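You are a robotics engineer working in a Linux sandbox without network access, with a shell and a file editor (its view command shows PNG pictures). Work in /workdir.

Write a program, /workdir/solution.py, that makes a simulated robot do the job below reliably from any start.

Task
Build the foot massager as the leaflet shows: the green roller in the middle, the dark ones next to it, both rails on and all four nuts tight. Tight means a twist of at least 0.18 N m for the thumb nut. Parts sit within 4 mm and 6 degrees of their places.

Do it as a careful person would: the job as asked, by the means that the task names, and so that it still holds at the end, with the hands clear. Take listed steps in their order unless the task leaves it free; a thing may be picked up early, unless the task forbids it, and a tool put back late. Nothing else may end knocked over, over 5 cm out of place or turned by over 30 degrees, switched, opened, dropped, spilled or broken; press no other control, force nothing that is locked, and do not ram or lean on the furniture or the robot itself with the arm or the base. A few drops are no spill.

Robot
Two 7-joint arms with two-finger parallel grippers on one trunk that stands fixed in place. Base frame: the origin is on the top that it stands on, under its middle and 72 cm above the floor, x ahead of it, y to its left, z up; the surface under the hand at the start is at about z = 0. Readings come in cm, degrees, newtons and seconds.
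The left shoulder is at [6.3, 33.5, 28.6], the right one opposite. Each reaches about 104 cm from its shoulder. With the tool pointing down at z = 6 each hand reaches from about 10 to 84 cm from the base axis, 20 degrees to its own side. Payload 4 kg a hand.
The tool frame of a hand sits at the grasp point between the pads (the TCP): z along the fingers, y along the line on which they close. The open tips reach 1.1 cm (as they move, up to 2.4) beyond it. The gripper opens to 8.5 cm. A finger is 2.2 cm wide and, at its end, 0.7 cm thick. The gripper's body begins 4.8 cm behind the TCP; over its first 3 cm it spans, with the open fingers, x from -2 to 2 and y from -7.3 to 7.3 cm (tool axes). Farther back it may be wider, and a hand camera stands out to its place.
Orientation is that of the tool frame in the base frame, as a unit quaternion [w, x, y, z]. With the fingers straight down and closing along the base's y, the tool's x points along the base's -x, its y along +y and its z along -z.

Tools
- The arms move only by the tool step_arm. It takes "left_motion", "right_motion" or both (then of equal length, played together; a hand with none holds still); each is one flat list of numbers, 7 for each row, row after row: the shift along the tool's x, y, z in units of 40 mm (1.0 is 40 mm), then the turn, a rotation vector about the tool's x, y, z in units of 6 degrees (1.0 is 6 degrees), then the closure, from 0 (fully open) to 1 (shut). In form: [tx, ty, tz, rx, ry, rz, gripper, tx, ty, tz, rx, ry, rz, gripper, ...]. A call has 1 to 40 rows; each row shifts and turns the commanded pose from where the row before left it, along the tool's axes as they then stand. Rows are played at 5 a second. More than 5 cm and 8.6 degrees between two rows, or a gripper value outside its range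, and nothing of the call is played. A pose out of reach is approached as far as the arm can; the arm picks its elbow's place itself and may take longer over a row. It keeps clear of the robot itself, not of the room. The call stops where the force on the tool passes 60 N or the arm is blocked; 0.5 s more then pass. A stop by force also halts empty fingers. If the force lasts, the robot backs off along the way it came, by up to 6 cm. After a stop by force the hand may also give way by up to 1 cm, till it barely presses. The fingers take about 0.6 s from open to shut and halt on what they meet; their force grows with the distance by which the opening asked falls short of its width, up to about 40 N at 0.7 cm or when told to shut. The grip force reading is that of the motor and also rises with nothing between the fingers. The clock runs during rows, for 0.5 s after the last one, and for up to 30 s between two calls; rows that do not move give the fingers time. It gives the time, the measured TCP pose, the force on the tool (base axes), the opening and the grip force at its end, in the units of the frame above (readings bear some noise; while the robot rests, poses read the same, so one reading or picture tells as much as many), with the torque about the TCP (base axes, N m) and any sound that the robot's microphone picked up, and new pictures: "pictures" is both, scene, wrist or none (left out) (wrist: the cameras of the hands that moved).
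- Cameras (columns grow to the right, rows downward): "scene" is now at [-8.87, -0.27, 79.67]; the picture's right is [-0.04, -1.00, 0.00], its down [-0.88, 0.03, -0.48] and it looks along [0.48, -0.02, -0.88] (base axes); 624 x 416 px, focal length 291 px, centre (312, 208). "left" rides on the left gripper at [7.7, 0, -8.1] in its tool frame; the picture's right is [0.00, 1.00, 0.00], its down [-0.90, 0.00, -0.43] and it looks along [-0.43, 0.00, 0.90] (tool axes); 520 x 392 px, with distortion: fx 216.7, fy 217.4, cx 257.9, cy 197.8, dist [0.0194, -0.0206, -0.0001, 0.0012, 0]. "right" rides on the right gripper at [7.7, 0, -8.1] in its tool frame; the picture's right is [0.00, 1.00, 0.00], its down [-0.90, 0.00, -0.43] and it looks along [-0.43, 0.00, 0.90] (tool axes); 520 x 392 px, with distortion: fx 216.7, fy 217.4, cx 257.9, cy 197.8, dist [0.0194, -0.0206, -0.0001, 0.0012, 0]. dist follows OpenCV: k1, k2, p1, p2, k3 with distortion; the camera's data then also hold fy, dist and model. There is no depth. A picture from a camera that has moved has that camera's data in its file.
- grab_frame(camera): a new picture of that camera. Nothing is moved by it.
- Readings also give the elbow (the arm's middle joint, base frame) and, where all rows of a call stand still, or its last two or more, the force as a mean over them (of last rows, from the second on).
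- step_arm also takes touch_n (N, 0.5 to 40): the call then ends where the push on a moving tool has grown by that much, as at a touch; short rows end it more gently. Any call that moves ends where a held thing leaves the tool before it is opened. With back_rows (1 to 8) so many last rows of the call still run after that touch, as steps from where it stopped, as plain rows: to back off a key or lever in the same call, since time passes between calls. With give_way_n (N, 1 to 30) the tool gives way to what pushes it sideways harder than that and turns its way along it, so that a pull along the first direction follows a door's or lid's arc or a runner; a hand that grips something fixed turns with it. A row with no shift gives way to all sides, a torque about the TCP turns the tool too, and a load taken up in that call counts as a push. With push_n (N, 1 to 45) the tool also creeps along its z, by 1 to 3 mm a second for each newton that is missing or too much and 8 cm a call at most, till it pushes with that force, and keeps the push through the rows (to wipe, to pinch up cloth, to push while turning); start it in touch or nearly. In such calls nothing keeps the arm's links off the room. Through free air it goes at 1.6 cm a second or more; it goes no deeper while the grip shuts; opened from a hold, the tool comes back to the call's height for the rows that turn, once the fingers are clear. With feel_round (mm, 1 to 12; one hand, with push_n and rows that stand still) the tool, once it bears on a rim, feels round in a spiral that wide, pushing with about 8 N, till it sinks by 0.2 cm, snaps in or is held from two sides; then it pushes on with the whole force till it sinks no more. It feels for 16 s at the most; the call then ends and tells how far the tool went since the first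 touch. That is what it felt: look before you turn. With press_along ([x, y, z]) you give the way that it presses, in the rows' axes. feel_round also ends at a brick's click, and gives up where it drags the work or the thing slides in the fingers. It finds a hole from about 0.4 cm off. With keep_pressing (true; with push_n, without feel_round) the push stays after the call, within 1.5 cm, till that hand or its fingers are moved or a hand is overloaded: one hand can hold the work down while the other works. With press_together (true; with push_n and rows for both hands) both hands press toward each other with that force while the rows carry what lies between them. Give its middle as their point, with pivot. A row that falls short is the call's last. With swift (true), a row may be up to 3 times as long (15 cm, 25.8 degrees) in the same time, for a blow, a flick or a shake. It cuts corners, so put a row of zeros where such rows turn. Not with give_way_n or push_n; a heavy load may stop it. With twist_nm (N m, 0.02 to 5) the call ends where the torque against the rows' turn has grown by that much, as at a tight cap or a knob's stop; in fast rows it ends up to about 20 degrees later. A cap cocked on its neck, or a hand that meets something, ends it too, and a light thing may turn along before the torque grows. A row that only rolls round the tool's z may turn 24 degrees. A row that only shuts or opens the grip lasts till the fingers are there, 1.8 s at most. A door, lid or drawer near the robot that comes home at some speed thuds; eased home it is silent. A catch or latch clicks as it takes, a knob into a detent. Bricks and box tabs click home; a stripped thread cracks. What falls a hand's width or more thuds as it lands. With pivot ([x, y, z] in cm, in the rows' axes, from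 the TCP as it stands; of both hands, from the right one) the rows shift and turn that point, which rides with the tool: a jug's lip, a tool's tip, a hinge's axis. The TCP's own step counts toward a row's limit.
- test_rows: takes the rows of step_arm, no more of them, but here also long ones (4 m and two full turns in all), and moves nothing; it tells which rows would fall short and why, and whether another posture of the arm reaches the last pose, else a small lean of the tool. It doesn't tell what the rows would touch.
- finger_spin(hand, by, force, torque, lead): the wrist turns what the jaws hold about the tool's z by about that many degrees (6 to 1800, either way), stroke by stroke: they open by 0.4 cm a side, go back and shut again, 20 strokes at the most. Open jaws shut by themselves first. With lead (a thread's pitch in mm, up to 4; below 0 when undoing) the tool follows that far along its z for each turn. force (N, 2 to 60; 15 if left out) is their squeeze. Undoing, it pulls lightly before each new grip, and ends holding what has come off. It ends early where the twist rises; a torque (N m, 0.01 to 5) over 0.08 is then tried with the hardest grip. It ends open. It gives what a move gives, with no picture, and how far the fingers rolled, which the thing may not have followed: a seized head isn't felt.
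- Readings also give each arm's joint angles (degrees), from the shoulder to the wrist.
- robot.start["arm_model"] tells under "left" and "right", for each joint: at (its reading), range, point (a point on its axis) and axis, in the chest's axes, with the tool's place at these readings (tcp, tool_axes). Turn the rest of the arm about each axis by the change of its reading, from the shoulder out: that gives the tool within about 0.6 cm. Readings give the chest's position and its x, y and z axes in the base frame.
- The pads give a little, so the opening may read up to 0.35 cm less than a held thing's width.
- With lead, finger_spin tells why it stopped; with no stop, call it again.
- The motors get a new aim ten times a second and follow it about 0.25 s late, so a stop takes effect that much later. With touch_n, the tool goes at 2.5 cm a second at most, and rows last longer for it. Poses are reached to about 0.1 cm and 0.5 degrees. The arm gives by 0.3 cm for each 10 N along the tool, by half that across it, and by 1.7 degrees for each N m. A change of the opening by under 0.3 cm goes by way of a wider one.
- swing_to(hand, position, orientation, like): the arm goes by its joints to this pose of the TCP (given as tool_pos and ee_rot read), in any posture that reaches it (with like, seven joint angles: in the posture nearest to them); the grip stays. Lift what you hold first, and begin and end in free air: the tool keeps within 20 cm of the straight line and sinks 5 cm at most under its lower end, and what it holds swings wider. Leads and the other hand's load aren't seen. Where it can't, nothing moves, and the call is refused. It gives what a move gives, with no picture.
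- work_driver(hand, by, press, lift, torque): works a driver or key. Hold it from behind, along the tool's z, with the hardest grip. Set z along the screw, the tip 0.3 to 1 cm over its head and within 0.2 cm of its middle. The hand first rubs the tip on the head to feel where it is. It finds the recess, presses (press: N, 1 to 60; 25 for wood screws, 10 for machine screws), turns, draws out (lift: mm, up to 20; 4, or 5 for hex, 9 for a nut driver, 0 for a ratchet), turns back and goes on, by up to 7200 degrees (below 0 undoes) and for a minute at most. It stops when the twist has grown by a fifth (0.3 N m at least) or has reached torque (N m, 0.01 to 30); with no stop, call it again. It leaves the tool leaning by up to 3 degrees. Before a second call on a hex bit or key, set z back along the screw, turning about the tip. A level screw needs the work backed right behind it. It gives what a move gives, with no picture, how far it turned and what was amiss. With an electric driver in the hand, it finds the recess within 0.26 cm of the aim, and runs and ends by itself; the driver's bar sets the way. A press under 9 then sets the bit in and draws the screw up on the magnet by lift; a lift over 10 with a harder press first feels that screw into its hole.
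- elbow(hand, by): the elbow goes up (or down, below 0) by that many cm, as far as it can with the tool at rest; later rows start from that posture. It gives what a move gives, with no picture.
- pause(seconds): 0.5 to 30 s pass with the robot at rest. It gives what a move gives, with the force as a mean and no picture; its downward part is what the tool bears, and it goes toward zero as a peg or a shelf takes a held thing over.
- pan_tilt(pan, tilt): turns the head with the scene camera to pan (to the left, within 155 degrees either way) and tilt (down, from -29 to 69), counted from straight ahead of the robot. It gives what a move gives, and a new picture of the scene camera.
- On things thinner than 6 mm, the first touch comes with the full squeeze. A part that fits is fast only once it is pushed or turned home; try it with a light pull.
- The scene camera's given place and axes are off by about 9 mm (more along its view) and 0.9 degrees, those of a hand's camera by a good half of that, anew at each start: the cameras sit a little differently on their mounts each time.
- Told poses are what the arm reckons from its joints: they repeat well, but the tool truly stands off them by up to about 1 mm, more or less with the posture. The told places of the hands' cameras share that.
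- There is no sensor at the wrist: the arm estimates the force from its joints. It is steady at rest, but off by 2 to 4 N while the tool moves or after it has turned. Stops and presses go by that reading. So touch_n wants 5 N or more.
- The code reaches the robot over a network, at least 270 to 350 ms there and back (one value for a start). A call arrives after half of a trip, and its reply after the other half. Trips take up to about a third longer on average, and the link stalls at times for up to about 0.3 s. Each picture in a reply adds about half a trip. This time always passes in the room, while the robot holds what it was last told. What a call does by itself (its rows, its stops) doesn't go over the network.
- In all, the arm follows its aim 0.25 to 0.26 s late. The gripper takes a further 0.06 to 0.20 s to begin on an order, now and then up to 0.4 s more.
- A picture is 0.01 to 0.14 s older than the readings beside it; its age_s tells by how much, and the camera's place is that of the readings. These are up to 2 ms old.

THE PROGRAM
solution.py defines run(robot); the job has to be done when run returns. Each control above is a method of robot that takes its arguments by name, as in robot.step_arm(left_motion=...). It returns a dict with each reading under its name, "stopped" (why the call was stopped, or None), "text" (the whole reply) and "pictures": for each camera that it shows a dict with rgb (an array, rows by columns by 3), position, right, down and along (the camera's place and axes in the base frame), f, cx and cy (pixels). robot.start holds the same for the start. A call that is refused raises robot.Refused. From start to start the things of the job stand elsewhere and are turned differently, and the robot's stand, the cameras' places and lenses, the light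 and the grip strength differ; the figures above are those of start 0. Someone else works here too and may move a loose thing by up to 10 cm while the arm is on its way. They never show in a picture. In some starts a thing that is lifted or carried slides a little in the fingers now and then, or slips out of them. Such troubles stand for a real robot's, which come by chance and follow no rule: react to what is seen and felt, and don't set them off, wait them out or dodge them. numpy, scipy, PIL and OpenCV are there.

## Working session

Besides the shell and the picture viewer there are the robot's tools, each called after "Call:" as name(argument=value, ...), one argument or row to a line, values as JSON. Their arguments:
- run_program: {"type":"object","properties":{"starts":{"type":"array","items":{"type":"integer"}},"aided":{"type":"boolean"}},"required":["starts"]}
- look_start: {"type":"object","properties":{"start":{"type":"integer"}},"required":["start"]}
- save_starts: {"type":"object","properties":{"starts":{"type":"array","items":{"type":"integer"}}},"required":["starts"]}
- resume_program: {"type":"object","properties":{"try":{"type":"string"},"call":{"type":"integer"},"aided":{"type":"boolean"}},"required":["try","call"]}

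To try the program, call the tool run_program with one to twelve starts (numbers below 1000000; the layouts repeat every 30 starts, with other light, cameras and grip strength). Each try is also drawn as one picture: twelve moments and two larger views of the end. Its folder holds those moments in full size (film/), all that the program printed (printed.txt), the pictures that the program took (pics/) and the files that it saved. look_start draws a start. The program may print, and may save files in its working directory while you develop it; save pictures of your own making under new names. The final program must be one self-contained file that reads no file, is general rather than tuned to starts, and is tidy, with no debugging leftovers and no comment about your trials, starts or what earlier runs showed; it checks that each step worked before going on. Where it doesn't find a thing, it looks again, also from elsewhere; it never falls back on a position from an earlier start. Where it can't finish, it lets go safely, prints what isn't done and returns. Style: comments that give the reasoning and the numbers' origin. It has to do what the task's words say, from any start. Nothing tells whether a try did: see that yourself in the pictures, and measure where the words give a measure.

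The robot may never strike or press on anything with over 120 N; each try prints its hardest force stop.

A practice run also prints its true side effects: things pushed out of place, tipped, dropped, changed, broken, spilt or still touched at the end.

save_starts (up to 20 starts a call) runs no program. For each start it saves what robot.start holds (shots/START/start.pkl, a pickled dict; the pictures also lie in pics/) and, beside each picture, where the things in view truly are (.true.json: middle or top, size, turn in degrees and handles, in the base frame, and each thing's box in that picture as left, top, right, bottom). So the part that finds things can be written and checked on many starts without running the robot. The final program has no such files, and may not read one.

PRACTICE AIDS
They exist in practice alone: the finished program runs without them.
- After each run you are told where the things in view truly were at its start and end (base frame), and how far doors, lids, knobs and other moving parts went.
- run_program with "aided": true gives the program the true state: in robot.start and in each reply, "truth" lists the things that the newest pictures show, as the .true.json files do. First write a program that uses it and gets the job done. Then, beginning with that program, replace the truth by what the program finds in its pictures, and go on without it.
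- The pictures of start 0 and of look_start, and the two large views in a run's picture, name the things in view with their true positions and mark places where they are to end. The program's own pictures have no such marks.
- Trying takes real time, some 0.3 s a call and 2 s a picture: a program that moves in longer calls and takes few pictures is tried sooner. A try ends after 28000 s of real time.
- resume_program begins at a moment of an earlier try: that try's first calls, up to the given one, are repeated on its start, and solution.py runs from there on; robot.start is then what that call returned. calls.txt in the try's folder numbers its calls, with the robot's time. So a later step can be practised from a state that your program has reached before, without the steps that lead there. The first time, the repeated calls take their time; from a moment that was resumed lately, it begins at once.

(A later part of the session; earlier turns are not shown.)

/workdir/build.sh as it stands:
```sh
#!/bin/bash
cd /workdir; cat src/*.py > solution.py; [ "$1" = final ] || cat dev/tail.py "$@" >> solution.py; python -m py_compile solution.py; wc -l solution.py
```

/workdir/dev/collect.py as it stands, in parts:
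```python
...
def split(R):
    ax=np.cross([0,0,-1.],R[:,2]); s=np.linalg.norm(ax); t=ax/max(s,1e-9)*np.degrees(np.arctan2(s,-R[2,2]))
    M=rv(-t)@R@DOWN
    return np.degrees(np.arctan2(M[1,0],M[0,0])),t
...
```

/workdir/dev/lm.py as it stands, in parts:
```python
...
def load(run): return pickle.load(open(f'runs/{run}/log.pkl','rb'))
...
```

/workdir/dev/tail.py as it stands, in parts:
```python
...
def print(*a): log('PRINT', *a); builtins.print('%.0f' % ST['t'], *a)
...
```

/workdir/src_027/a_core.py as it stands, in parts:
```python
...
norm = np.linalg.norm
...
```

```bash
cd /workdir; cat src/a_core.py src/e_room.py; cat dev/tail.py dev/quick.py dev/drop.py
```

```text
"""Builds the foot massager: five rollers, two rails and four thumb nuts on the wooden frame.

The hand cameras do all the seeing, and each is first calibrated on the frame. A part is found by
colour and outline in a top view of the table, and located by fitting its outline to close pictures.
It is carried to just above its place, where one picture shows both, and is then felt home.
Each step ends with a check. After a mishap the hands are emptied, the table is looked over again
and that step is started over.
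"""

import collections
import copy
import itertools

import cv2
import numpy as np
from scipy import ndimage, signal
from scipy.spatial.transform import Rotation

# ---------------------------------------------------------------- poses
# Lengths are in cm and angles in degrees. A pose is a 4 x 4 matrix.

inv = np.linalg.inv
norm = np.linalg.norm
UP = np.array([0., 0., 1.])


def pose(x=0., y=0., z=0., rx=0., ry=0., rz=0.):
    """A shift and a turn, the turn as a rotation vector."""
    T = np.eye(4)
    T[:3, :3] = cv2.Rodrigues(np.radians([rx, ry, rz]))[0]
    T[:3, 3] = x, y, z
    return T


def six(T):
    """The six numbers that pose() takes."""
    return np.r_[T[:3, 3], Rotation.from_matrix(T[:3, :3]).as_rotvec(degrees=True)]


def apply(T, points):
    return np.asarray(points, float) @ T[:3, :3].T + T[:3, 3]


def wrap(angle):
    return (angle + 180) % 360 - 180


def heading(v):
    return np.degrees(np.arctan2(v[1], v[0]))


def unit(v):
    return v / (norm(v, axis=-1, keepdims=True) + 1e-12)


def corners(box):
    """The corners of a box, which is given as (x0, x1, y0, y1, z0, z1)."""
    return np.array(list(itertools.product(box[:2], box[2:4], box[4:])), float)


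# ---------------------------------------------------------------- the hand

OPEN = 8.5


def tip(width):
    """How far the finger tips reach beyond the TCP: they swing on links 5.75 long."""
    return np.sqrt(5.75 ** 2 - (3.7 - (OPEN - width) / 2) ** 2) - 3.3


def finger_boxes(width):
    """Pad, its thicker back and the links of the finger on the tool's +y side."""
    h, t = width / 2, tip(width)
    return [(-1.1, 1.1, h, h + .75, t - 3.9, t),
            (-.8, .8, h, h + 1.35, t - 4.3, t - .7),
            (-2, 2, h, h + 3.3, t - 7, t - 4.2)]


# ---------------------------------------------------------------- clearance

CABINET = 8.5              # from the leaflet's foot back to the front of the drawers


def block(T, box, is_round=False):
    """An obstacle: a box in the axes of T, or the cylinder along x that fits into it."""
    low, high = np.array(box[::2], float), np.array(box[1::2], float)
    return inv(T @ pose(*(low + high) / 2)), abs(high - low) / 2, is_round


def clearance(points, blocks):
    """The least distance of the points from the blocks; below zero where they overlap."""
    least = 9.
    middle = points.mean(0)
    spread = norm(points - middle, axis=1).max()
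    for into, half, is_round in blocks:
        if norm(np.maximum(abs(apply(into, middle)) - half, 0)) < spread + least:
            local = abs(apply(into, points))
            over = np.c_[local[:, 0] - half[0], norm(local[:, 1:], axis=1) - half[1]] if is_round else local - half
            least = min(least, (norm(np.maximum(over, 0), axis=1) + np.minimum(over.max(1), 0)).min())
    return least


def lattice(box, step):
    axes = [np.linspace(a, b, 2 + int(abs(b - a) / step)) for a, b in zip(box[::2], box[1::2])]
    return np.stack(np.meshgrid(*axes), -1).reshape(-1, 3)


def hand_points(opening, shut_to=None):
    """Points that fill the hand, and the room its fingers sweep while they shut."""
    fingers = [lattice(box, step) for width in {opening, shut_to or opening}
               for box, step in zip(finger_boxes(width), (.6, 1, 1.5))]
    fingers = np.vstack(fingers)
    knuckles, body, camera = (-2, 2, -7, 7, -9, -5.5), (-5.5, 4, -5, 5, -15, -7), (4, 10.3, -3, 3, -15, -7)
    bulk = [lattice(box, 2) for box in (knuckles, body, camera)] + [lattice((-5.5, 4, -5, 5, -30, -18), 4)]
    return np.vstack([fingers, fingers * [1, -1, 1]] + bulk)


def part_points(kind):
    if kind == 'rail':
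        return lattice((-13.5, 13.5, -1, 1, -.45, .45), 2)
    if kind == 'nut':
        return np.vstack([circle([0, 0, z], r, 12)[0] for z, r in ((-.9, .8), (-.3, 1.3), (.9, 1.3))])
    rings = [circle([0, 0, x], 1.75, 12)[0] for x in np.linspace(-6.4, 6.4, 7)]
    return np.vstack(rings + [circle([0, 0, x], .3, 4)[0] for x in (-8.1, 8.1)])[:, [2, 0, 1]]


def is_borne(kind, T, blocks):
    """Whether both halves of a part at T touch the blocks, as far as a picture can tell."""
    points = part_points(kind)
    return all(abs(clearance(apply(T, points[end * points[:, 0] > -1]), blocks)) < .9 for end in (-1, 1))


def part_blocks(kind, T):
    if kind == 'rail':
        return [block(T, (-13.5, 13.5, -1, 1, -.45, .45))]
    if kind == 'nut':
        return [block(T @ pose(ry=90), (-.9, .9, -1.3, 1.3, -1.3, 1.3), True)]
    return [block(T, (-x, x, -r, r, -r, r), True) for x, r in ((6.4, 1.7), (8.1, .3))]


def frame_blocks(T):
    boxes = [(-13.5, 13.5, -8.3, 8.3, 0, 1.5)]
    for s in (-1, 1):
        boxes.append((-13.5, 13.5, s * 6.5, s * 8.3, 0, WALL_TOP))
        boxes += [(x - .3, x + .3, s * STUD_Y - .3, s * STUD_Y + .3, 0, STUD_TOP) for x in (-STUD_X, STUD_X)]
    return [block(T, box) for box in boxes]


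def tray_blocks(T, side):
    """The rim, the roller racks, the rail supports and the nut pegs of the tray on that side."""
    rack_end = 4.8 if side > 0 else -1.4                # three notches on the left, two on the right
    boxes = [(x - .9, x + .9, -11.4 * side, rack_end * side, 0, 3.2) for x in (-3.4, 11.4)]
    boxes += [(-10.2, -9.8, y * side - .2, y * side + .2, 0, 1.6) for y in (-8.5, -.5)]
    for s in (-1, 1):
        boxes += [(s * 14.1, s * 14.5, -13, 13, 0, 1.15), (-14.5, 14.5, s * 12.6, s * 13, 0, 1.15),
                  (s * 10.6, s * 11.4, 8 * side, 12 * side, 0, 1.7)]
    return [block(T, box) for box in boxes]


def leaflet_blocks(T):
    """The leaflet, which leans back by 27 degrees from its foot, and the cabinet over it."""
    return [block(T @ pose(ry=27), (0, 1, -21, 21, 0, 30)), block(T, (CABINET, 40, -27, 27, 0, 60))]


# The head's pole and the two arm stands: the robot keeps clear of them, but not what it carries.
STANDS = [block(pose(x, y, ry=-90), (0, 30, -r, r, -r, r), True)
          for x, y, r in ((0, 0, 5), (6.3, 33.5, 5.5), (6.3, -33.5, 5.5))]



# ======================= development logging (not part of the final program)
import pickle, time, traceback, builtins, functools, os
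np.set_printoptions(precision=2, suppress=True, linewidth=200)
LOG = open('log.txt', 'w'); JOINTS = open('joints.txt', 'w'); ST = {'t': 0, 'n': 0, 'truth': None, 'depth': 0}; VIEWS = []; T0 = time.time()
def log(*a): builtins.print('%4d %6.1f' % (ST['n'], ST['t']), ' ' * ST['depth'], *a, file=LOG, flush=True)
def print(*a): log('PRINT', *a); builtins.print('%.0f' % ST['t'], *a)
def fmt(a):
    if isinstance(a, np.ndarray) and a.shape == (4, 4):
        if a[2, 2] < -.3: f, l = facing_and_lean(a); return '<%.2f %.2f %.2f f%.1f l%.0f>' % (*a[:3, 3], f, norm(l))
        return '<%.2f %.2f %.2f h%.1f s%.1f>' % (*a[:3, 3], heading(a[:, 0]), slant(a))
    if isinstance(a, Arm): return a.name
    if isinstance(a, Plan): return '%.1f %s %s grip%s w%.1f gap%.2f' % (a.cost, a.arm.name, fmt(a.tool), six(a.grip @ inv(DOWN)).round(1), a.opening, a.gap)
    if isinstance(a, View): return 'v%d' % a.id
    if isinstance(a, (list, tuple)): return '[' + ' '.join(map(fmt, a)) + ']'
    if isinstance(a, (float, np.floating)): return '%.2f' % a
    if isinstance(a, Job): return ''
    if isinstance(a, dict): return ''
    if isinstance(a, (Frame, Rail, Turned, Hole)): return next((k for k, v in SHAPES.items() if v is a), 'frame')
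    return str(a)
def near(name, p):
    c = [t for t in ST['truth'] or [] if name in t['name'] and 'tray' not in t['name']]
    if not c: return ''
    t = min(c, key=lambda t: norm(t['centre'] - p)); return 'TRUE %s y%s t%s' % (t['centre'], t['yaw'], t['tilt'])
def trace(owner, name, enter=False, extra=None, brief=False):
    f = owner[name] if isinstance(owner, dict) else getattr(owner, name)
    @functools.wraps(f)
    def g(*a, **k):
        if enter: log('>', name, fmt(a), 'real %.0f cpu %.0f' % (time.time() - T0, time.process_time()))
        ST['depth'] += 1
        try: r = f(*a, **k)
        finally: ST['depth'] -= 1
        if extra or not enter: log(name, '' if enter else fmt([x for x in (a[:3] if brief else a) if not isinstance(x, np.ndarray)]), '->', fmt(r), extra(r, *a) if extra else '')
        return r
    if isinstance(owner, dict): owner[name] = g
    else: setattr(owner, name, g)
_vi = View.__init__
def _init(self, picture, tool, width, mount):
    _vi(self, picture, tool, width, mount); self.id = len(VIEWS)
    p = dict(picture); p['rgb'] = cv2.imencode('.png', picture['rgb'])[1]
    VIEWS.append(1); os.makedirs('views', exist_ok=True)
    pickle.dump({'pic': p, 'w': width, 'tool': tool, 'mount': mount.copy(), 'truth': ST['truth'], 'n': ST['n']}, open('views/%d.pkl' % self.id, 'wb'))
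View.__init__ = _init
G = globals()
trace(G, 'calibrate', extra=lambda r, v, f: str(v[0].mount))
trace(G, 'fit_loose', extra=lambda r, k, T, v, b: near(k, T[:3, 3]), brief=True)
trace(G, 'best_fit', brief=True)
_fit = fit
def fit(shape, prior, sigma, views, tries=4):
    r = _fit(shape, prior, sigma, views, tries); caller = traceback.extract_stack(limit=2)[0].name
    if caller in ('check_rail', 'mount_roller'): log(' fit', caller, fmt(views), six(inv(prior) @ r[0]), '%.2f' % r[1], near('rail' if isinstance(shape, Rail) else 'roller', r[0][:3, 3]))
    return r
for n in 'mount_roller mount_rail mount_nut shove_rollers survey put_down clear_up straighten tighten get_bearings check_rail gauge_nut lower drag skirt_frame'.split():
    if hasattr(Job, n): trace(Job, n, True)
trace(Job, 'plan'); trace(Job, 'search_frame', extra=lambda r, j, *a: fmt(j.frame)); trace(Job, 'nut_height', extra=lambda r, j, a, s: near('nut', j.nut_pose(s)[:3, 3])); trace(Job, 'free_spot')
trace(Job, 'fit_frame', extra=lambda r, *a: near('frame', r[0][:3, 3]))
trace(Job, 'see_load', extra=lambda r, j, a, v: 'in tool %s ' % six(inv(DOWN @ a.grip)) + near(a.load, (v.tool @ inv(a.grip))[:3, 3]))
trace(Job, 'feel', extra=lambda r, j, a, g, *x: fmt(g) + ' at ' + fmt(a.measured))
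trace(Job, 'height_over'); trace(Job, 'set_fingers', extra=lambda r, j, a, w: a.opening)
trace(Job, 'search_parts', extra=lambda r, j, *a: ' '.join(k + fmt(v) for k, v in j.loose.items() if v) + ' trays ' + fmt(list(j.trays.values())) + ' leaflet ' + fmt(j.leaflet))
_untwist = Job.untwist
def _keep(self):
    os.makedirs('state', exist_ok=True)
    pickle.dump(({k: v for k, v in self.__dict__.items() if k not in ('robot', 'arms', 'attempt', 'failures')}, [a.__dict__ for a in self.arms]), open('state/%d.pkl' % ST['n'], 'wb'))
    if self.leaflet is not None or self.trays: log('STATE')
    _untwist(self)
Job.untwist = _keep
class Proxy:
    def __init__(self, robot): self._r = robot; self.start = robot.start; self.Refused = robot.Refused
    def __getattr__(self, name):
        def call(**k):
            try: r = getattr(self._r, name)(**k)
            except self._r.Refused as e: log('REFUSED', name, e); raise
            ST['n'] += 1; ST['t'] = r.get('clock', ST['t']); ST['truth'] = r.get('truth') or ST['truth']
            odd = {a: b for a, b in r.items() if not a.startswith(('left_', 'right_', 'chest', 'head')) and 'joints allow' not in a and a not in ('text', 'clock', 'pictures', 'truth', 'stopped')}
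            builtins.print(ST['n'], name, *[(r.get(h + '_tool_pos'), r.get(h + '_joint angles'), r.get(h + '_gripper_width'), r.get(h + '_contact_force')) for h in ('left', 'right') if h + '_motion' in k or k.get('hand') == h], r['stopped'], file=JOINTS, flush=True)
            odd = {a: b for a, b in odd.items() if 'changed by as much' not in a + str(b) and not ('touch_n' in k and a.startswith('stopped in row'))}
            if name != 'step_arm' or odd or (r['stopped'] and 'touch_n' not in k):
                h = k.get('hand') or ('left' if 'left_motion' in k else 'right')
                log('CALL', name, {a: b for a, b in k.items() if 'motion' not in a}, r['stopped'], odd, r.get(h + '_tool_pos'), r.get(h + '_joint angles'), r.get(h + '_gripper_width'))
            return r
        return call
_run = run
def run(robot):
    cv2.setNumThreads(1)
    try: G.get('experiment', _run)(Proxy(robot))
    except Exception: log(traceback.format_exc()); builtins.print(traceback.format_exc()[-600:])
    log('END real %.0f cpu %.0f' % (time.time() - T0, time.process_time()))

def _quick(self, stud):
    log('quick tighten'); self.tight.append(stud)
Job.tighten = _quick

# practice only: lets a carried part fall now and then, to exercise the recovery
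DROP = {'p': {'jade': .1, 'ribbed': .1, 'toothed': .1, 'rail': .35, 'nut': .3}, 'rng': None, 'last': -99, 'count': collections.Counter()}
_play = Job.play
def _dropping(self, rows, look=False, **options):
    if DROP['rng'] is None: DROP['rng'] = np.random.default_rng(int(abs(self.robot.start['pictures']['scene']['f']) * 1000))
    rng, arm = DROP['rng'], next(iter(rows)); own = rows[arm]
    stack = [f.name for f in traceback.extract_stack()]
    if arm.load and 'travel' in stack and ('line_up' in stack or 'skirt_frame' in stack) and len(own) > 6 and not DROP['count'][arm.load] > (arm.load == 'nut') and rng.random() < DROP['p'][arm.load]:
        r = int(len(own) * (rng.uniform(.6, .95) if rng.random() < .6 else rng.uniform(.1, .6)))
        wide = 1 - (arm.opening + 1.5) / OPEN; DROP['count'][arm.load] += 1
        rows = {arm: own[:r] + [row[:6] + [wide] for row in own[r:r + 2]] + [[0.] * 6 + [wide]] * 3 + [[0.] * 6 + [1.]] * 5}
        log('INJECT', arm.load, r, len(own)); kind = arm.load
        try: return _play(self, rows, True)
        finally: log('FELL', fmt(arm.measured), near({'jade': 'jade', 'ribbed': 'ribbed', 'toothed': 'toothed'}.get(kind, kind), arm.measured[:3, 3]))
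    return _play(self, rows, look, **options)
Job.play = _dropping
```

```bash
cd /workdir; ./build.sh dev/quick.py dev/drop.py; cat dev/sum.sh; cat dev/wr.py dev/bend.py; ls runs/029_start1
```

```text
1799 solution.py
#!/bin/bash
# summary of a run's logs
for d in /workdir/runs/$1_start*; do echo "== $(basename $d) $(tail -n1 $d/log.txt)"; grep "height_over\|> mount_\|feel_round\|nut_height\|> straighten\|check_rail \[v\|> put_down\|> survey\|PRINT\|> shove" $d/log.txt | awk '{ if ($3==">") printf "|%d %s: ", $2, substr($4,1,12); else if ($3=="CALL") printf "FR "; else if ($3=="PRINT") printf "!! "; else if ($3=="fit") { match($0, /\] \[[^]]*\]/); split(substr($0,RSTART+3,RLENGTH-4),a," "); printf "[z%s p%s] ", a[3], a[5] } else if ($3=="nut_height") printf "NH%s ", $9; else if ($NF!=last) printf "%s ", $NF; last=$NF }' | sed 's/mount_//g; s/straighten: /S /g; s/shove_roller: /sh /g'; echo; done
"""least distance of wrist / forearm axis from the cabinet's front, per try"""
import sys,glob,re,pickle,numpy as np
from scipy.spatial.transform import Rotation as R
M=pickle.load(open('/workdir/shots/0/start.pkl','rb'))['arm_model']
def fk(h,j):
    m=M[h]; T=np.eye(4); out=[]
    for p,a,q0,q in zip(m['point'],m['axis'],m['at'],j):
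        out.append(T[:3,:3]@p+T[:3,3]); A=np.eye(4); A[:3,:3]=R.from_rotvec(np.array(a)/np.linalg.norm(a)*np.radians(q-q0)).as_matrix(); A[:3,3]=p-A[:3,:3]@p; T=T@A
    out.append(T[:3,:3]@m['tcp']+T[:3,3]); return np.array(out)+[0,0,28.57]
for pat in sys.argv[1:]:
  for d in sorted(glob.glob(f'/workdir/runs/{pat}*')):
    try: L=re.findall(r'leaflet <([-\d.]+) ([-\d.]+)',open(d+'/log.txt').read())[0]
    except Exception: continue
    lx,ly=map(float,L); res=[]
    for l in open(d+'/joints.txt'):
        n=int(l.split()[0])
        for pos,js in re.findall(r'\((\[[^\]]*\]), (\[(?:-?[\d.]+, ){6}-?[\d.]+\])',l):
            pos,js=eval(pos),eval(js)
            P=min((fk(h,js) for h in M),key=lambda P:np.linalg.norm(P[-1]-pos))
            pts=np.linspace(P[3],P[5],8); dist=np.hypot(lx+8.5-pts[:,0],np.maximum(0,abs(pts[:,1]-ly)-22))
            if n>3: res.append((round(dist.min(),1),n,int(dist.argmin())))
    print(d.split('/')[-1],L,[(float(a),b,c) for a,b,c in sorted(res)[:7]])
exec(open('/workdir/dev/feas.py').read().split("if __name__")[0])
import fk
A={h:Arm(h,R.start) for h in('left','right')}
def model(arm,T):
    w=arm.wrist(T); along,reach=unit(w),norm(w)
    drop=np.arccos(np.clip((reach**2+FOREARM**2-UPPER_ARM**2)/(2*reach*FOREARM),-1,1))
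    down=unit(along*along[2]-UP); f=np.cos(drop)*along+np.sin(drop)*down; n=np.cos(drop)*down-np.sin(drop)*along; l=np.cross(f,n)
    z=T[:3,2]; return np.degrees(np.arccos(z@f)),np.degrees(np.arctan2(z@l,z@n)),np.degrees(np.arcsin(z@n))
if __name__=='__main__':
  for pat in sys.argv[1:]:
    rows=[]
    for d in sorted(glob.glob(f'/workdir/runs/{pat}*')):
        run=d.split('/')[-1]; prev={}
        for n,name,h,pos,js,rest,st in fk.calls(run):
            P,G=fk.fk(h,js,True); q6,q5,b=model(A[h],G); lean=180-slant(G)
            rows.append((q6,q5,b,lean,*js))
            if (js[5]<0)!=(prev.get(h,1)<0) and js[5]<0: print(' FLIP',run,n,name,h,pos,'lean %.0f model q6 %.0f q5 %.0f b %.0f'%(lean,q6,q5,b),js)
            prev[h]=js[5]
    r=np.array(rows); print(pat,len(r),'b<10:',(r[:,2]<10).sum(),'b<5',(r[:,2]<5).sum(),'|q5|>45,60,75,90',[(abs(r[:,1])>x).sum() for x in(45,60,75,90)],'true q6<10',(r[:,9]<10).sum(),'|q3|>45 & q2>30',((abs(r[:,6])>45)&(r[:,5]>30)).sum())
calls.txt
film
film.png
joints.txt
log.txt
pics
printed.txt
solution.py
state
views
```

Call:
run_program(
  starts=[123,139,121,181,197,183],
  aided=true,
)

```text
start 123: the program ran to its end; ended at 1160 s after 353 calls; force stops 0; side effects: none; picture: runs/030_start123/film.png
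truly, at the start (base frame, cm): massager frame middle [27.1, -0.6, 3.5], turned -82.0 degrees; ribbed roller middle [35.0, 34.4, 2.9], turned -90.0 degrees; toothed roller middle [35.0, 28.2, 2.9], turned -90.0 degrees; ribbed roller middle [35.0, 22.0, 2.9], turned -90.0 degrees; cover rail middle [24.5, 43.3, 1.8], turned 173.0 degrees; toothed roller middle [35.0, -22.0, 2.9], turned -90.0 degrees; jade roller middle [35.0, -28.2, 2.9], turned -90.0 degrees; cover rail middle [29.4, -48.6, 1.1], turned 161.0 degrees; thumb nut middle [21.0, 23.0, 1.4], turned -90.0 degrees; thumb nut middle [21.0, 31.0, 1.4], turned -90.0 degrees; thumb nut middle [18.7, -22.4, 1.4], turned -11.0 degrees; thumb nut middle [25.2, -34.8, 1.4], turned -11.0 degrees; hose washers drawer middle [62.7, -4.6, 37.0], slid to 0.0 (shut 0.0, open 9.0); odds and ends drawer middle [62.7, -13.8, 30.4], slid to 0.0 (shut 0.0, open 9.0); rubber bands drawer middle [62.7, -4.6, 30.4], slid to 0.0 (shut 0.0, open 9.0); flat batteries drawer middle [62.7, 13.8, 30.4], slid to 0.0 (shut 0.0, open 9.0)
truly, at the end (base frame, cm): massager frame middle [27.1, -0.6, 3.5], turned -82.0 degrees; ribbed roller middle [26.4, 5.0, 4.0], turned -82.0 degrees; toothed roller middle [25.6, 10.5, 4.0], turned -82.0 degrees; ribbed roller middle [28.0, -6.1, 4.0], turned -82.0 degrees; cover rail middle [19.8, -1.7, 5.3], turned 98.0 degrees; toothed roller middle [28.8, -11.7, 4.0], turned -82.0 degrees; jade roller middle [27.2, -0.6, 4.0], turned -82.0 degrees; cover rail middle [34.5, 0.4, 5.3], turned -82.0 degrees; thumb nut middle [35.7, -7.9, 7.2], turned -149.0 degrees; thumb nut middle [18.6, 6.6, 7.2], turned -94.0 degrees; thumb nut middle [33.2, 8.8, 7.2], turned 0.0 degrees; thumb nut middle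 [21.0, -10.0, 7.2], turned -6.0 degrees; flat batteries drawer middle [62.7, 13.8, 30.4], slid to 0.0 (shut 0.0, open 9.0); odds and ends drawer middle [62.7, -13.8, 30.4], slid to 0.0 (shut 0.0, open 9.0); coat buttons drawer middle [62.7, 13.8, 37.0], slid to 0.0 (shut 0.0, open 9.0); spare batteries drawer middle [62.7, -13.8, 37.0], slid to 0.0 (shut 0.0, open 9.0)
truly, parts that move: hose washers drawer slides from 0 (shut) to 90 (open) mm: 0 at the start, 0 to 0 on the way, 0 at the end; odds and ends drawer slides from 0 (shut) to 90 (open) mm: 0 at the start, 0 to 0 on the way, 0 at the end; rubber bands drawer slides from 0 (shut) to 90 (open) mm: 0 at the start, 0 to 0 on the way, 0 at the end; flat batteries drawer slides from 0 (shut) to 90 (open) mm: 0 at the start, 0 to 0 on the way, 0 at the end; coat buttons drawer slides from 0 (shut) to 90 (open) mm: 0 at the start, 0 to 0 on the way, 0 at the end; spare pegs drawer slides from 0 (shut) to 90 (open) mm: 0 at the start, 0 to 0 on the way, 0 at the end; tap washers drawer slides from 0 (shut) to 90 (open) mm: 0 at the start, 0 to 0 on the way, 0 at the end; spare batteries drawer slides from 0 (shut) to 90 (open) mm: 0 at the start, 0 to 0 on the way, 0 at the end
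171 Trying again: the ribbed slipped out of the fingers.
691 Trying again: the nut slipped out of the fingers.
812 Trying again: the fingers did not close on the nut as they should.
917 Trying again: the fingers did not close on the nut as they should.
1032 Trying again: the fingers did not close on the nut as they should.
1160 The foot massager is built.

start 139: the program ran to its end; ended at 1004 s after 320 calls; force stops 0; side effects: none; picture: runs/030_start139/film.png
truly, at the start (base frame, cm): massager frame middle [31.8, -0.9, 3.5], turned -111.0 degrees; ribbed roller middle [40.0, 34.4, 2.9], turned -90.0 degrees; toothed roller middle [40.0, 28.2, 2.9], turned -90.0 degrees; ribbed roller middle [40.0, 22.0, 2.9], turned -90.0 degrees; cover rail middle [36.0, 41.5, 2.2], turned 0.0 degrees; toothed roller middle [40.0, -22.0, 2.9], turned -90.0 degrees; jade roller middle [46.1, -34.7, 2.6], turned -53.0 degrees; cover rail middle [41.2, -46.8, 0.5], turned 178.0 degrees; thumb nut middle [23.2, 20.7, 1.4], turned 135.0 degrees; thumb nut middle [26.0, 31.0, 1.4], turned -90.0 degrees; thumb nut middle [25.4, -25.0, 1.4], turned 75.0 degrees; thumb nut middle [31.3, -40.4, 1.4], turned 72.0 degrees; spare batteries drawer middle [67.7, -13.8, 37.0], slid to 0.0 (shut 0.0, open 9.0); odds and ends drawer middle [67.7, -13.8, 30.4], slid to 0.0 (shut 0.0, open 9.0); green roller tray middle [36.0, 31.5, 1.6], turned -90.0 degrees; hose washers drawer middle [67.7, -4.6, 37.0], slid to 0.0 (shut 0.0, open 9.0)
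truly, at the end (base frame, cm): massager frame middle [31.8, -0.9, 3.5], turned -111.0 degrees; ribbed roller middle [33.9, 4.2, 4.0], turned -111.0 degrees; toothed roller middle [27.9, -11.5, 4.0], turned -111.0 degrees; ribbed roller middle [29.9, -6.2, 4.0], turned -111.0 degrees; cover rail middle [38.8, -3.6, 5.3], turned -111.0 degrees; toothed roller middle [35.9, 9.5, 4.0], turned -111.0 degrees; jade roller middle [31.9, -1.0, 4.0], turned -111.0 degrees; cover rail middle [24.9, 1.6, 5.3], turned -111.0 degrees; thumb nut middle [21.9, -6.2, 7.2], turned 48.0 degrees; thumb nut middle [41.7, 4.3, 7.2], turned -73.0 degrees; thumb nut middle [27.9, 9.5, 7.2], turned 135.0 degrees; thumb nut middle [35.8, -11.4, 7.2], turned 65.0 degrees; green roller tray middle [36.0, 31.5, 1.6], turned -90.0 degrees; green spares tray middle [36.0, -31.5, 1.6], turned -90.0 degrees; flat batteries drawer middle [67.7, 13.8, 30.4], slid to 0.0 (shut 0.0, open 9.0); odds and ends drawer middle [67.7, -13.8, 30.4], slid to 0.0 (shut 0.0, open 9.0)
truly, parts that move: spare batteries drawer slides from 0 (shut) to 90 (open) mm: 0 at the start, 0 to 0 on the way, 0 at the end; odds and ends drawer slides from 0 (shut) to 90 (open) mm: 0 at the start, 0 to 0 on the way, 0 at the end; hose washers drawer slides from 0 (shut) to 90 (open) mm: 0 at the start, 0 to 0 on the way, 0 at the end; flat batteries drawer slides from 0 (shut) to 90 (open) mm: 0 at the start, 0 to 0 on the way, 0 at the end; coat buttons drawer slides from 0 (shut) to 90 (open) mm: 0 at the start, 0 to 0 on the way, 0 at the end; rubber bands drawer slides from 0 (shut) to 90 (open) mm: 0 at the start, 0 to 0 on the way, 0 at the end; spare pegs drawer slides from 0 (shut) to 90 (open) mm: 0 at the start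, 0 to 0 on the way, 0 at the end
202 Trying again: the toothed slipped out of the fingers.
447 Trying again: the fingers met something on their way to the rail.
496 Trying again: the rail slipped out of the fingers.
685 Trying again: the nut slipped out of the fingers.
1004 The foot massager is built.

start 121: the program ran to its end; ended at 809 s after 263 calls; force stops 0; side effects: none; picture: runs/030_start121/film.png
truly, at the start (base frame, cm): massager frame middle [28.1, -0.1, 3.5], turned -88.0 degrees; ribbed roller middle [35.0, 34.4, 2.9], turned -90.0 degrees; toothed roller middle [35.0, 28.2, 2.9], turned -90.0 degrees; ribbed roller middle [35.0, 22.0, 2.9], turned -90.0 degrees; cover rail middle [31.0, 41.5, 2.2], turned 0.0 degrees; toothed roller middle [35.0, -22.0, 2.9], turned -90.0 degrees; jade roller middle [35.0, -28.2, 2.9], turned -90.0 degrees; cover rail middle [37.6, -44.0, 1.5], turned -113.0 degrees; thumb nut middle [21.0, 23.0, 1.4], turned -90.0 degrees; thumb nut middle [21.0, 31.0, 1.4], turned -90.0 degrees; thumb nut middle [19.6, -16.8, 1.1], turned 124.0 degrees; thumb nut middle [19.9, -36.0, 1.4], turned -16.0 degrees; odds and ends drawer middle [62.7, -13.8, 30.4], slid to 0.0 (shut 0.0, open 9.0); rubber bands drawer middle [62.7, -4.6, 30.4], slid to 0.0 (shut 0.0, open 9.0); hose washers drawer middle [62.7, -4.6, 37.0], slid to 0.0 (shut 0.0, open 9.0); flat batteries drawer middle [62.7, 13.8, 30.4], slid to 0.0 (shut 0.0, open 9.0)
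truly, at the end (base frame, cm): massager frame middle [28.1, -0.1, 3.5], turned -88.0 degrees; ribbed roller middle [28.3, -5.6, 4.0], turned 92.0 degrees; toothed roller middle [27.8, 11.1, 4.0], turned -88.0 degrees; ribbed roller middle [28.0, 5.5, 4.0], turned -88.0 degrees; cover rail middle [35.5, 0.1, 5.3], turned -88.0 degrees; toothed roller middle [28.5, -11.3, 4.0], turned -88.0 degrees; jade roller middle [28.1, -0.1, 4.0], turned -88.0 degrees; cover rail middle [20.6, -0.3, 5.3], turned -88.0 degrees; thumb nut middle [35.2, 8.5, 7.2], turned -104.0 degrees; thumb nut middle [35.7, -8.3, 7.2], turned -1.0 degrees; thumb nut middle [20.4, 8.1, 7.2], turned -141.0 degrees; thumb nut middle [20.9, -8.7, 7.2], turned -25.0 degrees; flat batteries drawer middle [62.7, 13.8, 30.4], slid to 0.0 (shut 0.0, open 9.0); odds and ends drawer middle [62.7, -13.8, 30.4], slid to 0.0 (shut 0.0, open 9.0); coat buttons drawer middle [62.7, 13.8, 37.0], slid to 0.0 (shut 0.0, open 9.0); spare batteries drawer middle [62.7, -13.8, 37.0], slid to 0.0 (shut 0.0, open 9.0)
truly, parts that move: odds and ends drawer slides from 0 (shut) to 90 (open) mm: 0 at the start, 0 to 0 on the way, 0 at the end; rubber bands drawer slides from 0 (shut) to 90 (open) mm: 0 at the start, 0 to 0 on the way, 0 at the end; hose washers drawer slides from 0 (shut) to 90 (open) mm: 0 at the start, 0 to 0 on the way, 0 at the end; flat batteries drawer slides from 0 (shut) to 90 (open) mm: 0 at the start, 0 to 0 on the way, 0 at the end; coat buttons drawer slides from 0 (shut) to 90 (open) mm: 0 at the start, 0 to 0 on the way, 0 at the end; spare pegs drawer slides from 0 (shut) to 90 (open) mm: 0 at the start, 0 to 0 on the way, 0 at the end; tap washers drawer slides from 0 (shut) to 90 (open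) mm: 0 at the start, 0 to 0 on the way, 0 at the end; spare batteries drawer slides from 0 (shut) to 90 (open) mm: 0 at the start, 0 to 0 on the way, 0 at the end
125 Trying again: the ribbed slipped out of the fingers.
620 Trying again: the nut slipped out of the fingers.
744 Trying again: the nut slipped out of the fingers.
808 The foot massager is built.

start 181: the program ran to its end; ended at 637 s after 233 calls; force stops 0; side effects: none; picture: runs/030_start181/film.png
truly, at the start (base frame, cm): massager frame middle [28.1, -0.1, 3.5], turned -88.0 degrees; ribbed roller middle [35.0, 34.4, 2.9], turned -90.0 degrees; toothed roller middle [35.0, 28.2, 2.9], turned -90.0 degrees; ribbed roller middle [35.0, 22.0, 2.9], turned -90.0 degrees; cover rail middle [31.0, 41.5, 2.2], turned 0.0 degrees; toothed roller middle [35.0, -22.0, 2.9], turned -90.0 degrees; jade roller middle [35.0, -28.2, 2.9], turned -90.0 degrees; cover rail middle [37.6, -44.0, 1.5], turned -113.0 degrees; thumb nut middle [21.0, 23.0, 1.4], turned -90.0 degrees; thumb nut middle [21.0, 31.0, 1.4], turned -90.0 degrees; thumb nut middle [19.6, -16.8, 1.1], turned 124.0 degrees; thumb nut middle [19.9, -36.0, 1.4], turned -16.0 degrees; hose washers drawer middle [62.7, -4.6, 37.0], slid to 0.0 (shut 0.0, open 9.0); rubber bands drawer middle [62.7, -4.6, 30.4], slid to 0.0 (shut 0.0, open 9.0); spare batteries drawer middle [62.7, -13.8, 37.0], slid to 0.0 (shut 0.0, open 9.0); odds and ends drawer middle [62.7, -13.8, 30.4], slid to 0.0 (shut 0.0, open 9.0)
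truly, at the end (base frame, cm): massager frame middle [28.1, -0.1, 3.5], turned -88.0 degrees; ribbed roller middle [28.0, 5.5, 4.0], turned -88.0 degrees; toothed roller middle [27.8, 11.1, 4.0], turned -88.0 degrees; ribbed roller middle [28.3, -5.7, 4.0], turned -88.0 degrees; cover rail middle [35.6, 0.0, 5.3], turned -88.0 degrees; toothed roller middle [28.5, -11.3, 4.0], turned -88.0 degrees; jade roller middle [28.2, -0.1, 4.0], turned -88.0 degrees; cover rail middle [20.7, -0.3, 5.3], turned 92.0 degrees; thumb nut middle [35.8, -8.3, 7.2], turned -156.0 degrees; thumb nut middle [35.2, 8.5, 7.2], turned -95.0 degrees; thumb nut middle [20.4, 8.1, 7.2], turned -141.0 degrees; thumb nut middle [21.0, -8.7, 7.2], turned 24.0 degrees; odds and ends drawer middle [62.7, -13.8, 30.4], slid to 0.0 (shut 0.0, open 9.0); flat batteries drawer middle [62.7, 13.8, 30.4], slid to 0.0 (shut 0.0, open 9.0); spare batteries drawer middle [62.7, -13.8, 37.0], slid to 0.0 (shut 0.0, open 9.0); coat buttons drawer middle [62.7, 13.8, 37.0], slid to 0.0 (shut 0.0, open 9.0)
truly, parts that move: hose washers drawer slides from 0 (shut) to 90 (open) mm: 0 at the start, 0 to 0 on the way, 0 at the end; rubber bands drawer slides from 0 (shut) to 90 (open) mm: 0 at the start, 0 to 0 on the way, 0 at the end; spare batteries drawer slides from 0 (shut) to 90 (open) mm: 0 at the start, 0 to 0 on the way, 0 at the end; odds and ends drawer slides from 0 (shut) to 90 (open) mm: 0 at the start, 0 to 0 on the way, 0 at the end; flat batteries drawer slides from 0 (shut) to 90 (open) mm: 0 at the start, 0 to 0 on the way, 0 at the end; coat buttons drawer slides from 0 (shut) to 90 (open) mm: 0 at the start, 0 to 0 on the way, 0 at the end; spare pegs drawer slides from 0 (shut) to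 90 (open) mm: 0 at the start, 0 to 0 on the way, 0 at the end; tap washers drawer slides from 0 (shut) to 90 (open) mm: 0 at the start, 0 to 0 on the way, 0 at the end
203 Trying again: the toothed slipped out of the fingers.
637 The foot massager is built.

start 197: the program ran to its end; ended at 841 s after 292 calls; force stops 0; side effects: none; picture: runs/030_start197/film.png
truly, at the start (base frame, cm): massager frame middle [28.5, 0.0, 3.5], turned -90.0 degrees; ribbed roller middle [35.0, 34.4, 2.9], turned -90.0 degrees; toothed roller middle [35.0, 28.2, 2.9], turned -90.0 degrees; ribbed roller middle [35.0, 22.0, 2.9], turned -90.0 degrees; cover rail middle [31.0, 41.5, 2.2], turned 0.0 degrees; toothed roller middle [35.9, -16.8, 1.7], turned -90.0 degrees; jade roller middle [37.4, -33.0, 2.2], turned -80.0 degrees; cover rail middle [25.8, -46.4, 1.4], turned -89.0 degrees; thumb nut middle [21.0, 23.0, 1.4], turned -90.0 degrees; thumb nut middle [21.0, 31.0, 1.4], turned -90.0 degrees; thumb nut middle [23.8, -28.4, 1.4], turned 179.0 degrees; thumb nut middle [20.4, -37.8, 1.4], turned -4.0 degrees; flat batteries drawer middle [62.7, 13.8, 30.4], slid to 0.0 (shut 0.0, open 9.0); coat buttons drawer middle [62.7, 13.8, 37.0], slid to 0.0 (shut 0.0, open 9.0); spare batteries drawer middle [62.7, -13.8, 37.0], slid to 0.0 (shut 0.0, open 9.0); odds and ends drawer middle [62.7, -13.8, 30.4], slid to 0.0 (shut 0.0, open 9.0)
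truly, at the end (base frame, cm): massager frame middle [28.5, 0.0, 3.5], turned -90.0 degrees; ribbed roller middle [28.6, 5.5, 4.0], turned -90.0 degrees; toothed roller middle [28.6, 11.2, 4.0], turned -90.0 degrees; ribbed roller middle [28.5, -5.6, 4.0], turned -90.0 degrees; cover rail middle [21.0, 0.0, 5.3], turned -90.0 degrees; toothed roller middle [28.5, -11.3, 4.0], turned -90.0 degrees; jade roller middle [28.6, 0.0, 4.0], turned -90.0 degrees; cover rail middle [36.0, -0.1, 5.3], turned 90.0 degrees; thumb nut middle [35.9, 8.4, 7.2], turned -79.0 degrees; thumb nut middle [21.1, 8.4, 7.2], turned -67.0 degrees; thumb nut middle [35.9, -8.4, 7.2], turned -175.0 degrees; thumb nut middle [21.1, -8.4, 7.2], turned 113.0 degrees; odds and ends drawer middle [62.7, -13.8, 30.4], slid to 0.0 (shut 0.0, open 9.0); flat batteries drawer middle [62.7, 13.8, 30.4], slid to 0.0 (shut 0.0, open 9.0); spare batteries drawer middle [62.7, -13.8, 37.0], slid to 0.0 (shut 0.0, open 9.0); coat buttons drawer middle [62.7, 13.8, 37.0], slid to 0.0 (shut 0.0, open 9.0)
truly, parts that move: flat batteries drawer slides from 0 (shut) to 90 (open) mm: 0 at the start, 0 to 0 on the way, 0 at the end; coat buttons drawer slides from 0 (shut) to 90 (open) mm: 0 at the start, 0 to 0 on the way, 0 at the end; spare batteries drawer slides from 0 (shut) to 90 (open) mm: 0 at the start, 0 to 0 on the way, 0 at the end; odds and ends drawer slides from 0 (shut) to 90 (open) mm: 0 at the start, 0 to 0 on the way, 0 at the end; spare pegs drawer slides from 0 (shut) to 90 (open) mm: 0 at the start, 0 to 0 on the way, 0 at the end; rubber bands drawer slides from 0 (shut) to 90 (open) mm: 0 at the start, 0 to 0 on the way, 0 at the end; hose washers drawer slides from 0 (shut) to 90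 (open) mm: 0 at the start, 0 to 0 on the way, 0 at the end
286 Trying again: the toothed roller does not lie in its slot.
489 Trying again: the rail slipped out of the fingers.
610 Trying again: the nut slipped out of the fingers.
696 Trying again: the nut slipped out of the fingers.
841 The foot massager is built.

start 183: the program ran to its end; ended at 896 s after 308 calls; force stops 0; side effects: none; picture: runs/030_start183/film.png
truly, at the start (base frame, cm): massager frame middle [27.1, -0.6, 3.5], turned -82.0 degrees; ribbed roller middle [35.0, 34.4, 2.9], turned -90.0 degrees; toothed roller middle [35.0, 28.2, 2.9], turned -90.0 degrees; ribbed roller middle [35.0, 22.0, 2.9], turned -90.0 degrees; cover rail middle [24.5, 43.3, 1.8], turned 173.0 degrees; toothed roller middle [35.0, -22.0, 2.9], turned -90.0 degrees; jade roller middle [35.0, -28.2, 2.9], turned -90.0 degrees; cover rail middle [29.4, -48.5, 1.1], turned 161.0 degrees; thumb nut middle [21.0, 23.0, 1.4], turned -90.0 degrees; thumb nut middle [21.0, 31.0, 1.4], turned -90.0 degrees; thumb nut middle [18.7, -22.4, 1.4], turned -11.0 degrees; thumb nut middle [25.2, -34.8, 1.4], turned -10.0 degrees; hose washers drawer middle [62.7, -4.6, 37.0], slid to 0.0 (shut 0.0, open 9.0); rubber bands drawer middle [62.7, -4.6, 30.4], slid to 0.0 (shut 0.0, open 9.0); spare batteries drawer middle [62.7, -13.8, 37.0], slid to 0.0 (shut 0.0, open 9.0); odds and ends drawer middle [62.7, -13.8, 30.4], slid to 0.0 (shut 0.0, open 9.0)
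truly, at the end (base frame, cm): massager frame middle [27.0, -0.6, 3.5], turned -82.0 degrees; ribbed roller middle [26.3, 5.0, 4.0], turned -82.0 degrees; toothed roller middle [25.5, 10.5, 4.0], turned -82.0 degrees; ribbed roller middle [27.9, -6.1, 4.0], turned -82.0 degrees; cover rail middle [19.6, -1.6, 5.3], turned 98.0 degrees; toothed roller middle [28.7, -11.6, 4.0], turned -82.0 degrees; jade roller middle [27.1, -0.5, 4.0], turned -82.0 degrees; cover rail middle [34.4, 0.5, 5.3], turned -82.0 degrees; thumb nut middle [33.2, 8.8, 7.2], turned -60.0 degrees; thumb nut middle [35.5, -7.8, 7.2], turned -104.0 degrees; thumb nut middle [20.9, -9.9, 7.2], turned -4.0 degrees; thumb nut middle [18.5, 6.7, 7.2], turned 75.0 degrees; odds and ends drawer middle [62.7, -13.8, 30.4], slid to 0.0 (shut 0.0, open 9.0); flat batteries drawer middle [62.7, 13.8, 30.4], slid to 0.0 (shut 0.0, open 9.0); spare batteries drawer middle [62.7, -13.8, 37.0], slid to 0.0 (shut 0.0, open 9.0); coat buttons drawer middle [62.7, 13.8, 37.0], slid to 0.0 (shut 0.0, open 9.0)
truly, parts that move: hose washers drawer slides from 0 (shut) to 90 (open) mm: 0 at the start, 0 to 0 on the way, 0 at the end; rubber bands drawer slides from 0 (shut) to 90 (open) mm: 0 at the start, 0 to 0 on the way, 0 at the end; spare batteries drawer slides from 0 (shut) to 90 (open) mm: 0 at the start, 0 to 0 on the way, 0 at the end; odds and ends drawer slides from 0 (shut) to 90 (open) mm: 0 at the start, 0 to 0 on the way, 0 at the end; flat batteries drawer slides from 0 (shut) to 90 (open) mm: 0 at the start, 0 to 0 on the way, 0 at the end; coat buttons drawer slides from 0 (shut) to 90 (open) mm: 0 at the start, 0 to 0 on the way, 0 at the end; spare pegs drawer slides from 0 (shut) to 90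 (open) mm: 0 at the start, 0 to 0 on the way, 0 at the end
227 Trying again: the toothed slipped out of the fingers.
270 Trying again: the toothed is not where it seemed to be.
613 Trying again: the nut slipped out of the fingers.
694 Trying again: the fingers did not close on the nut as they should.
744 Trying again: the nut slipped out of the fingers.
896 The foot massager is built.
```

```bash
cd /workdir; grep -c leant runs/030*/log.txt; python dev/wr.py 030; python dev/bend.py 030; grep -h "CALL step_arm\|REFUSED" runs/030*/log.txt | cut -c1-330 | head -40
```

```text
runs/030_start121/log.txt:0
runs/030_start123/log.txt:0
runs/030_start139/log.txt:0
runs/030_start181/log.txt:0
runs/030_start183/log.txt:0
runs/030_start197/log.txt:0
030_start121 ('47.00', '-1.50') [(10.2, 186, 7), (11.6, 245, 7), (12.3, 178, 7), (12.3, 180, 7), (12.3, 181, 7), (12.4, 179, 7), (12.7, 182, 7)]
030_start123 ('46.00', '0.00') [(9.3, 251, 7), (9.6, 246, 7), (9.7, 244, 7), (9.7, 245, 7), (10.5, 243, 7), (10.5, 248, 7), (10.6, 249, 7)]
030_start139 ('52.25', '0.25') [(14.8, 242, 7), (16.2, 236, 7), (16.3, 270, 7), (17.1, 234, 7), (17.1, 235, 7), (17.6, 319, 7), (17.7, 317, 7)]
030_start181 ('47.00', '-1.50') [(8.5, 232, 7), (9.0, 230, 7), (9.0, 231, 7), (9.1, 180, 7), (9.5, 224, 7), (9.5, 225, 7), (9.6, 223, 7)]
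030_start183 ('46.00', '0.00') [(11.8, 216, 7), (14.1, 76, 7), (14.2, 66, 7), (14.3, 213, 7), (14.3, 239, 7), (14.4, 9, 7), (14.4, 83, 7)]
030_start197 ('46.00', '0.00') [(9.9, 247, 7), (11.1, 256, 7), (11.6, 248, 7), (11.6, 252, 7), (11.7, 249, 7), (11.7, 251, 7), (11.8, 250, 7)]
030 1835 b<10: 0 b<5 0 |q5|>45,60,75,90 [np.int64(13), np.int64(0), np.int64(0), np.int64(0)] true q6<10 0 |q3|>45 & q2>30 11
 258  798.8   CALL step_arm {'push_n': 8, 'feel_round': 3, 'press_along': [0.006033984649127195, -0.0018913682829934764, 0.9999800066777697], 'pictures': 'none'} stopped in row 2 (left hand): it sank and bears again, or is held from two sides; the commanded pose is now the measured one {'the left tool went since the first touch'
  61  203.1   CALL step_arm {'pictures': 'wrist'} stopped in row 8 (left hand): the held thing left the tool; the commanded pose is now the measured one {'stopped in row 8 (left hand)': 'the held thing left the tool; the commanded pose is now the measured one'} [31.77, 20.49, 11.33] [52.6, 17.7, 33.1, 132.6, -17.4, 33.3, -7.0] 0
 301  881.5   CALL step_arm {'push_n': 8, 'feel_round': 3, 'press_along': [-0.00798345654841622, -0.0005685310079614359, 0.9999679700840585], 'pictures': 'none'} stopped in row 2 (right hand): it sank and bears again, or is held from two sides; the commanded pose is now the measured one {'the right tool went since the first touc
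 207  610.0    CALL step_arm {'pictures': 'wrist'} None {'heard': 'thud'} [37.51, 15.94, 11.67] [56.9, 46.5, 0.1, 71.8, -0.6, 61.7, -56.6] 0.0
```

```bash
cd /workdir; cat > dev/moved.py <<'EOF'
"""how far trays / frame / leaflet moved during aided tries"""
import sys,glob,pickle,re,numpy as np
for pat in sys.argv[1:]:
  for d in sorted(glob.glob(f'/workdir/runs/{pat}*')):
    first,worst={}, {}
    fs=sorted(glob.glob(d+'/views/*.pkl'),key=lambda f:int(re.findall(r'(\d+)\.pkl',f)[0]))
    for f in fs:
        v=pickle.load(open(f,'rb'))
        for t in v['truth'] or []:
            if any(k in t['name'] for k in('tray','frame','leaflet')):
                c=np.array(t['centre'],float); first.setdefault(t['name'],c)
                dd=np.linalg.norm(c-first[t['name']])
                if dd>worst.get(t['name'],(0,))[0]+.05: worst[t['name']]=(round(float(dd),2),v['n'])
    print(d.split('/')[-1],list(first),worst)
EOF
python dev/moved.py 030
```

```text
030_start121 ['massager frame', 'green roller tray', 'green spares tray', 'foot massager leaflet'] {'massager frame': (0.1, 235)}
030_start123 ['massager frame', 'green roller tray', 'green spares tray', 'foot massager leaflet'] {'massager frame': (0.1, 64)}
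030_start139 ['massager frame', 'green roller tray', 'green spares tray', 'foot massager leaflet'] {}
030_start181 ['massager frame', 'foot massager leaflet', 'green roller tray', 'green spares tray'] {}
030_start183 ['massager frame', 'foot massager leaflet', 'green roller tray', 'green spares tray'] {'massager frame': (0.1, 51)}
030_start197 ['massager frame', 'foot massager leaflet', 'green roller tray', 'green spares tray'] {}
```

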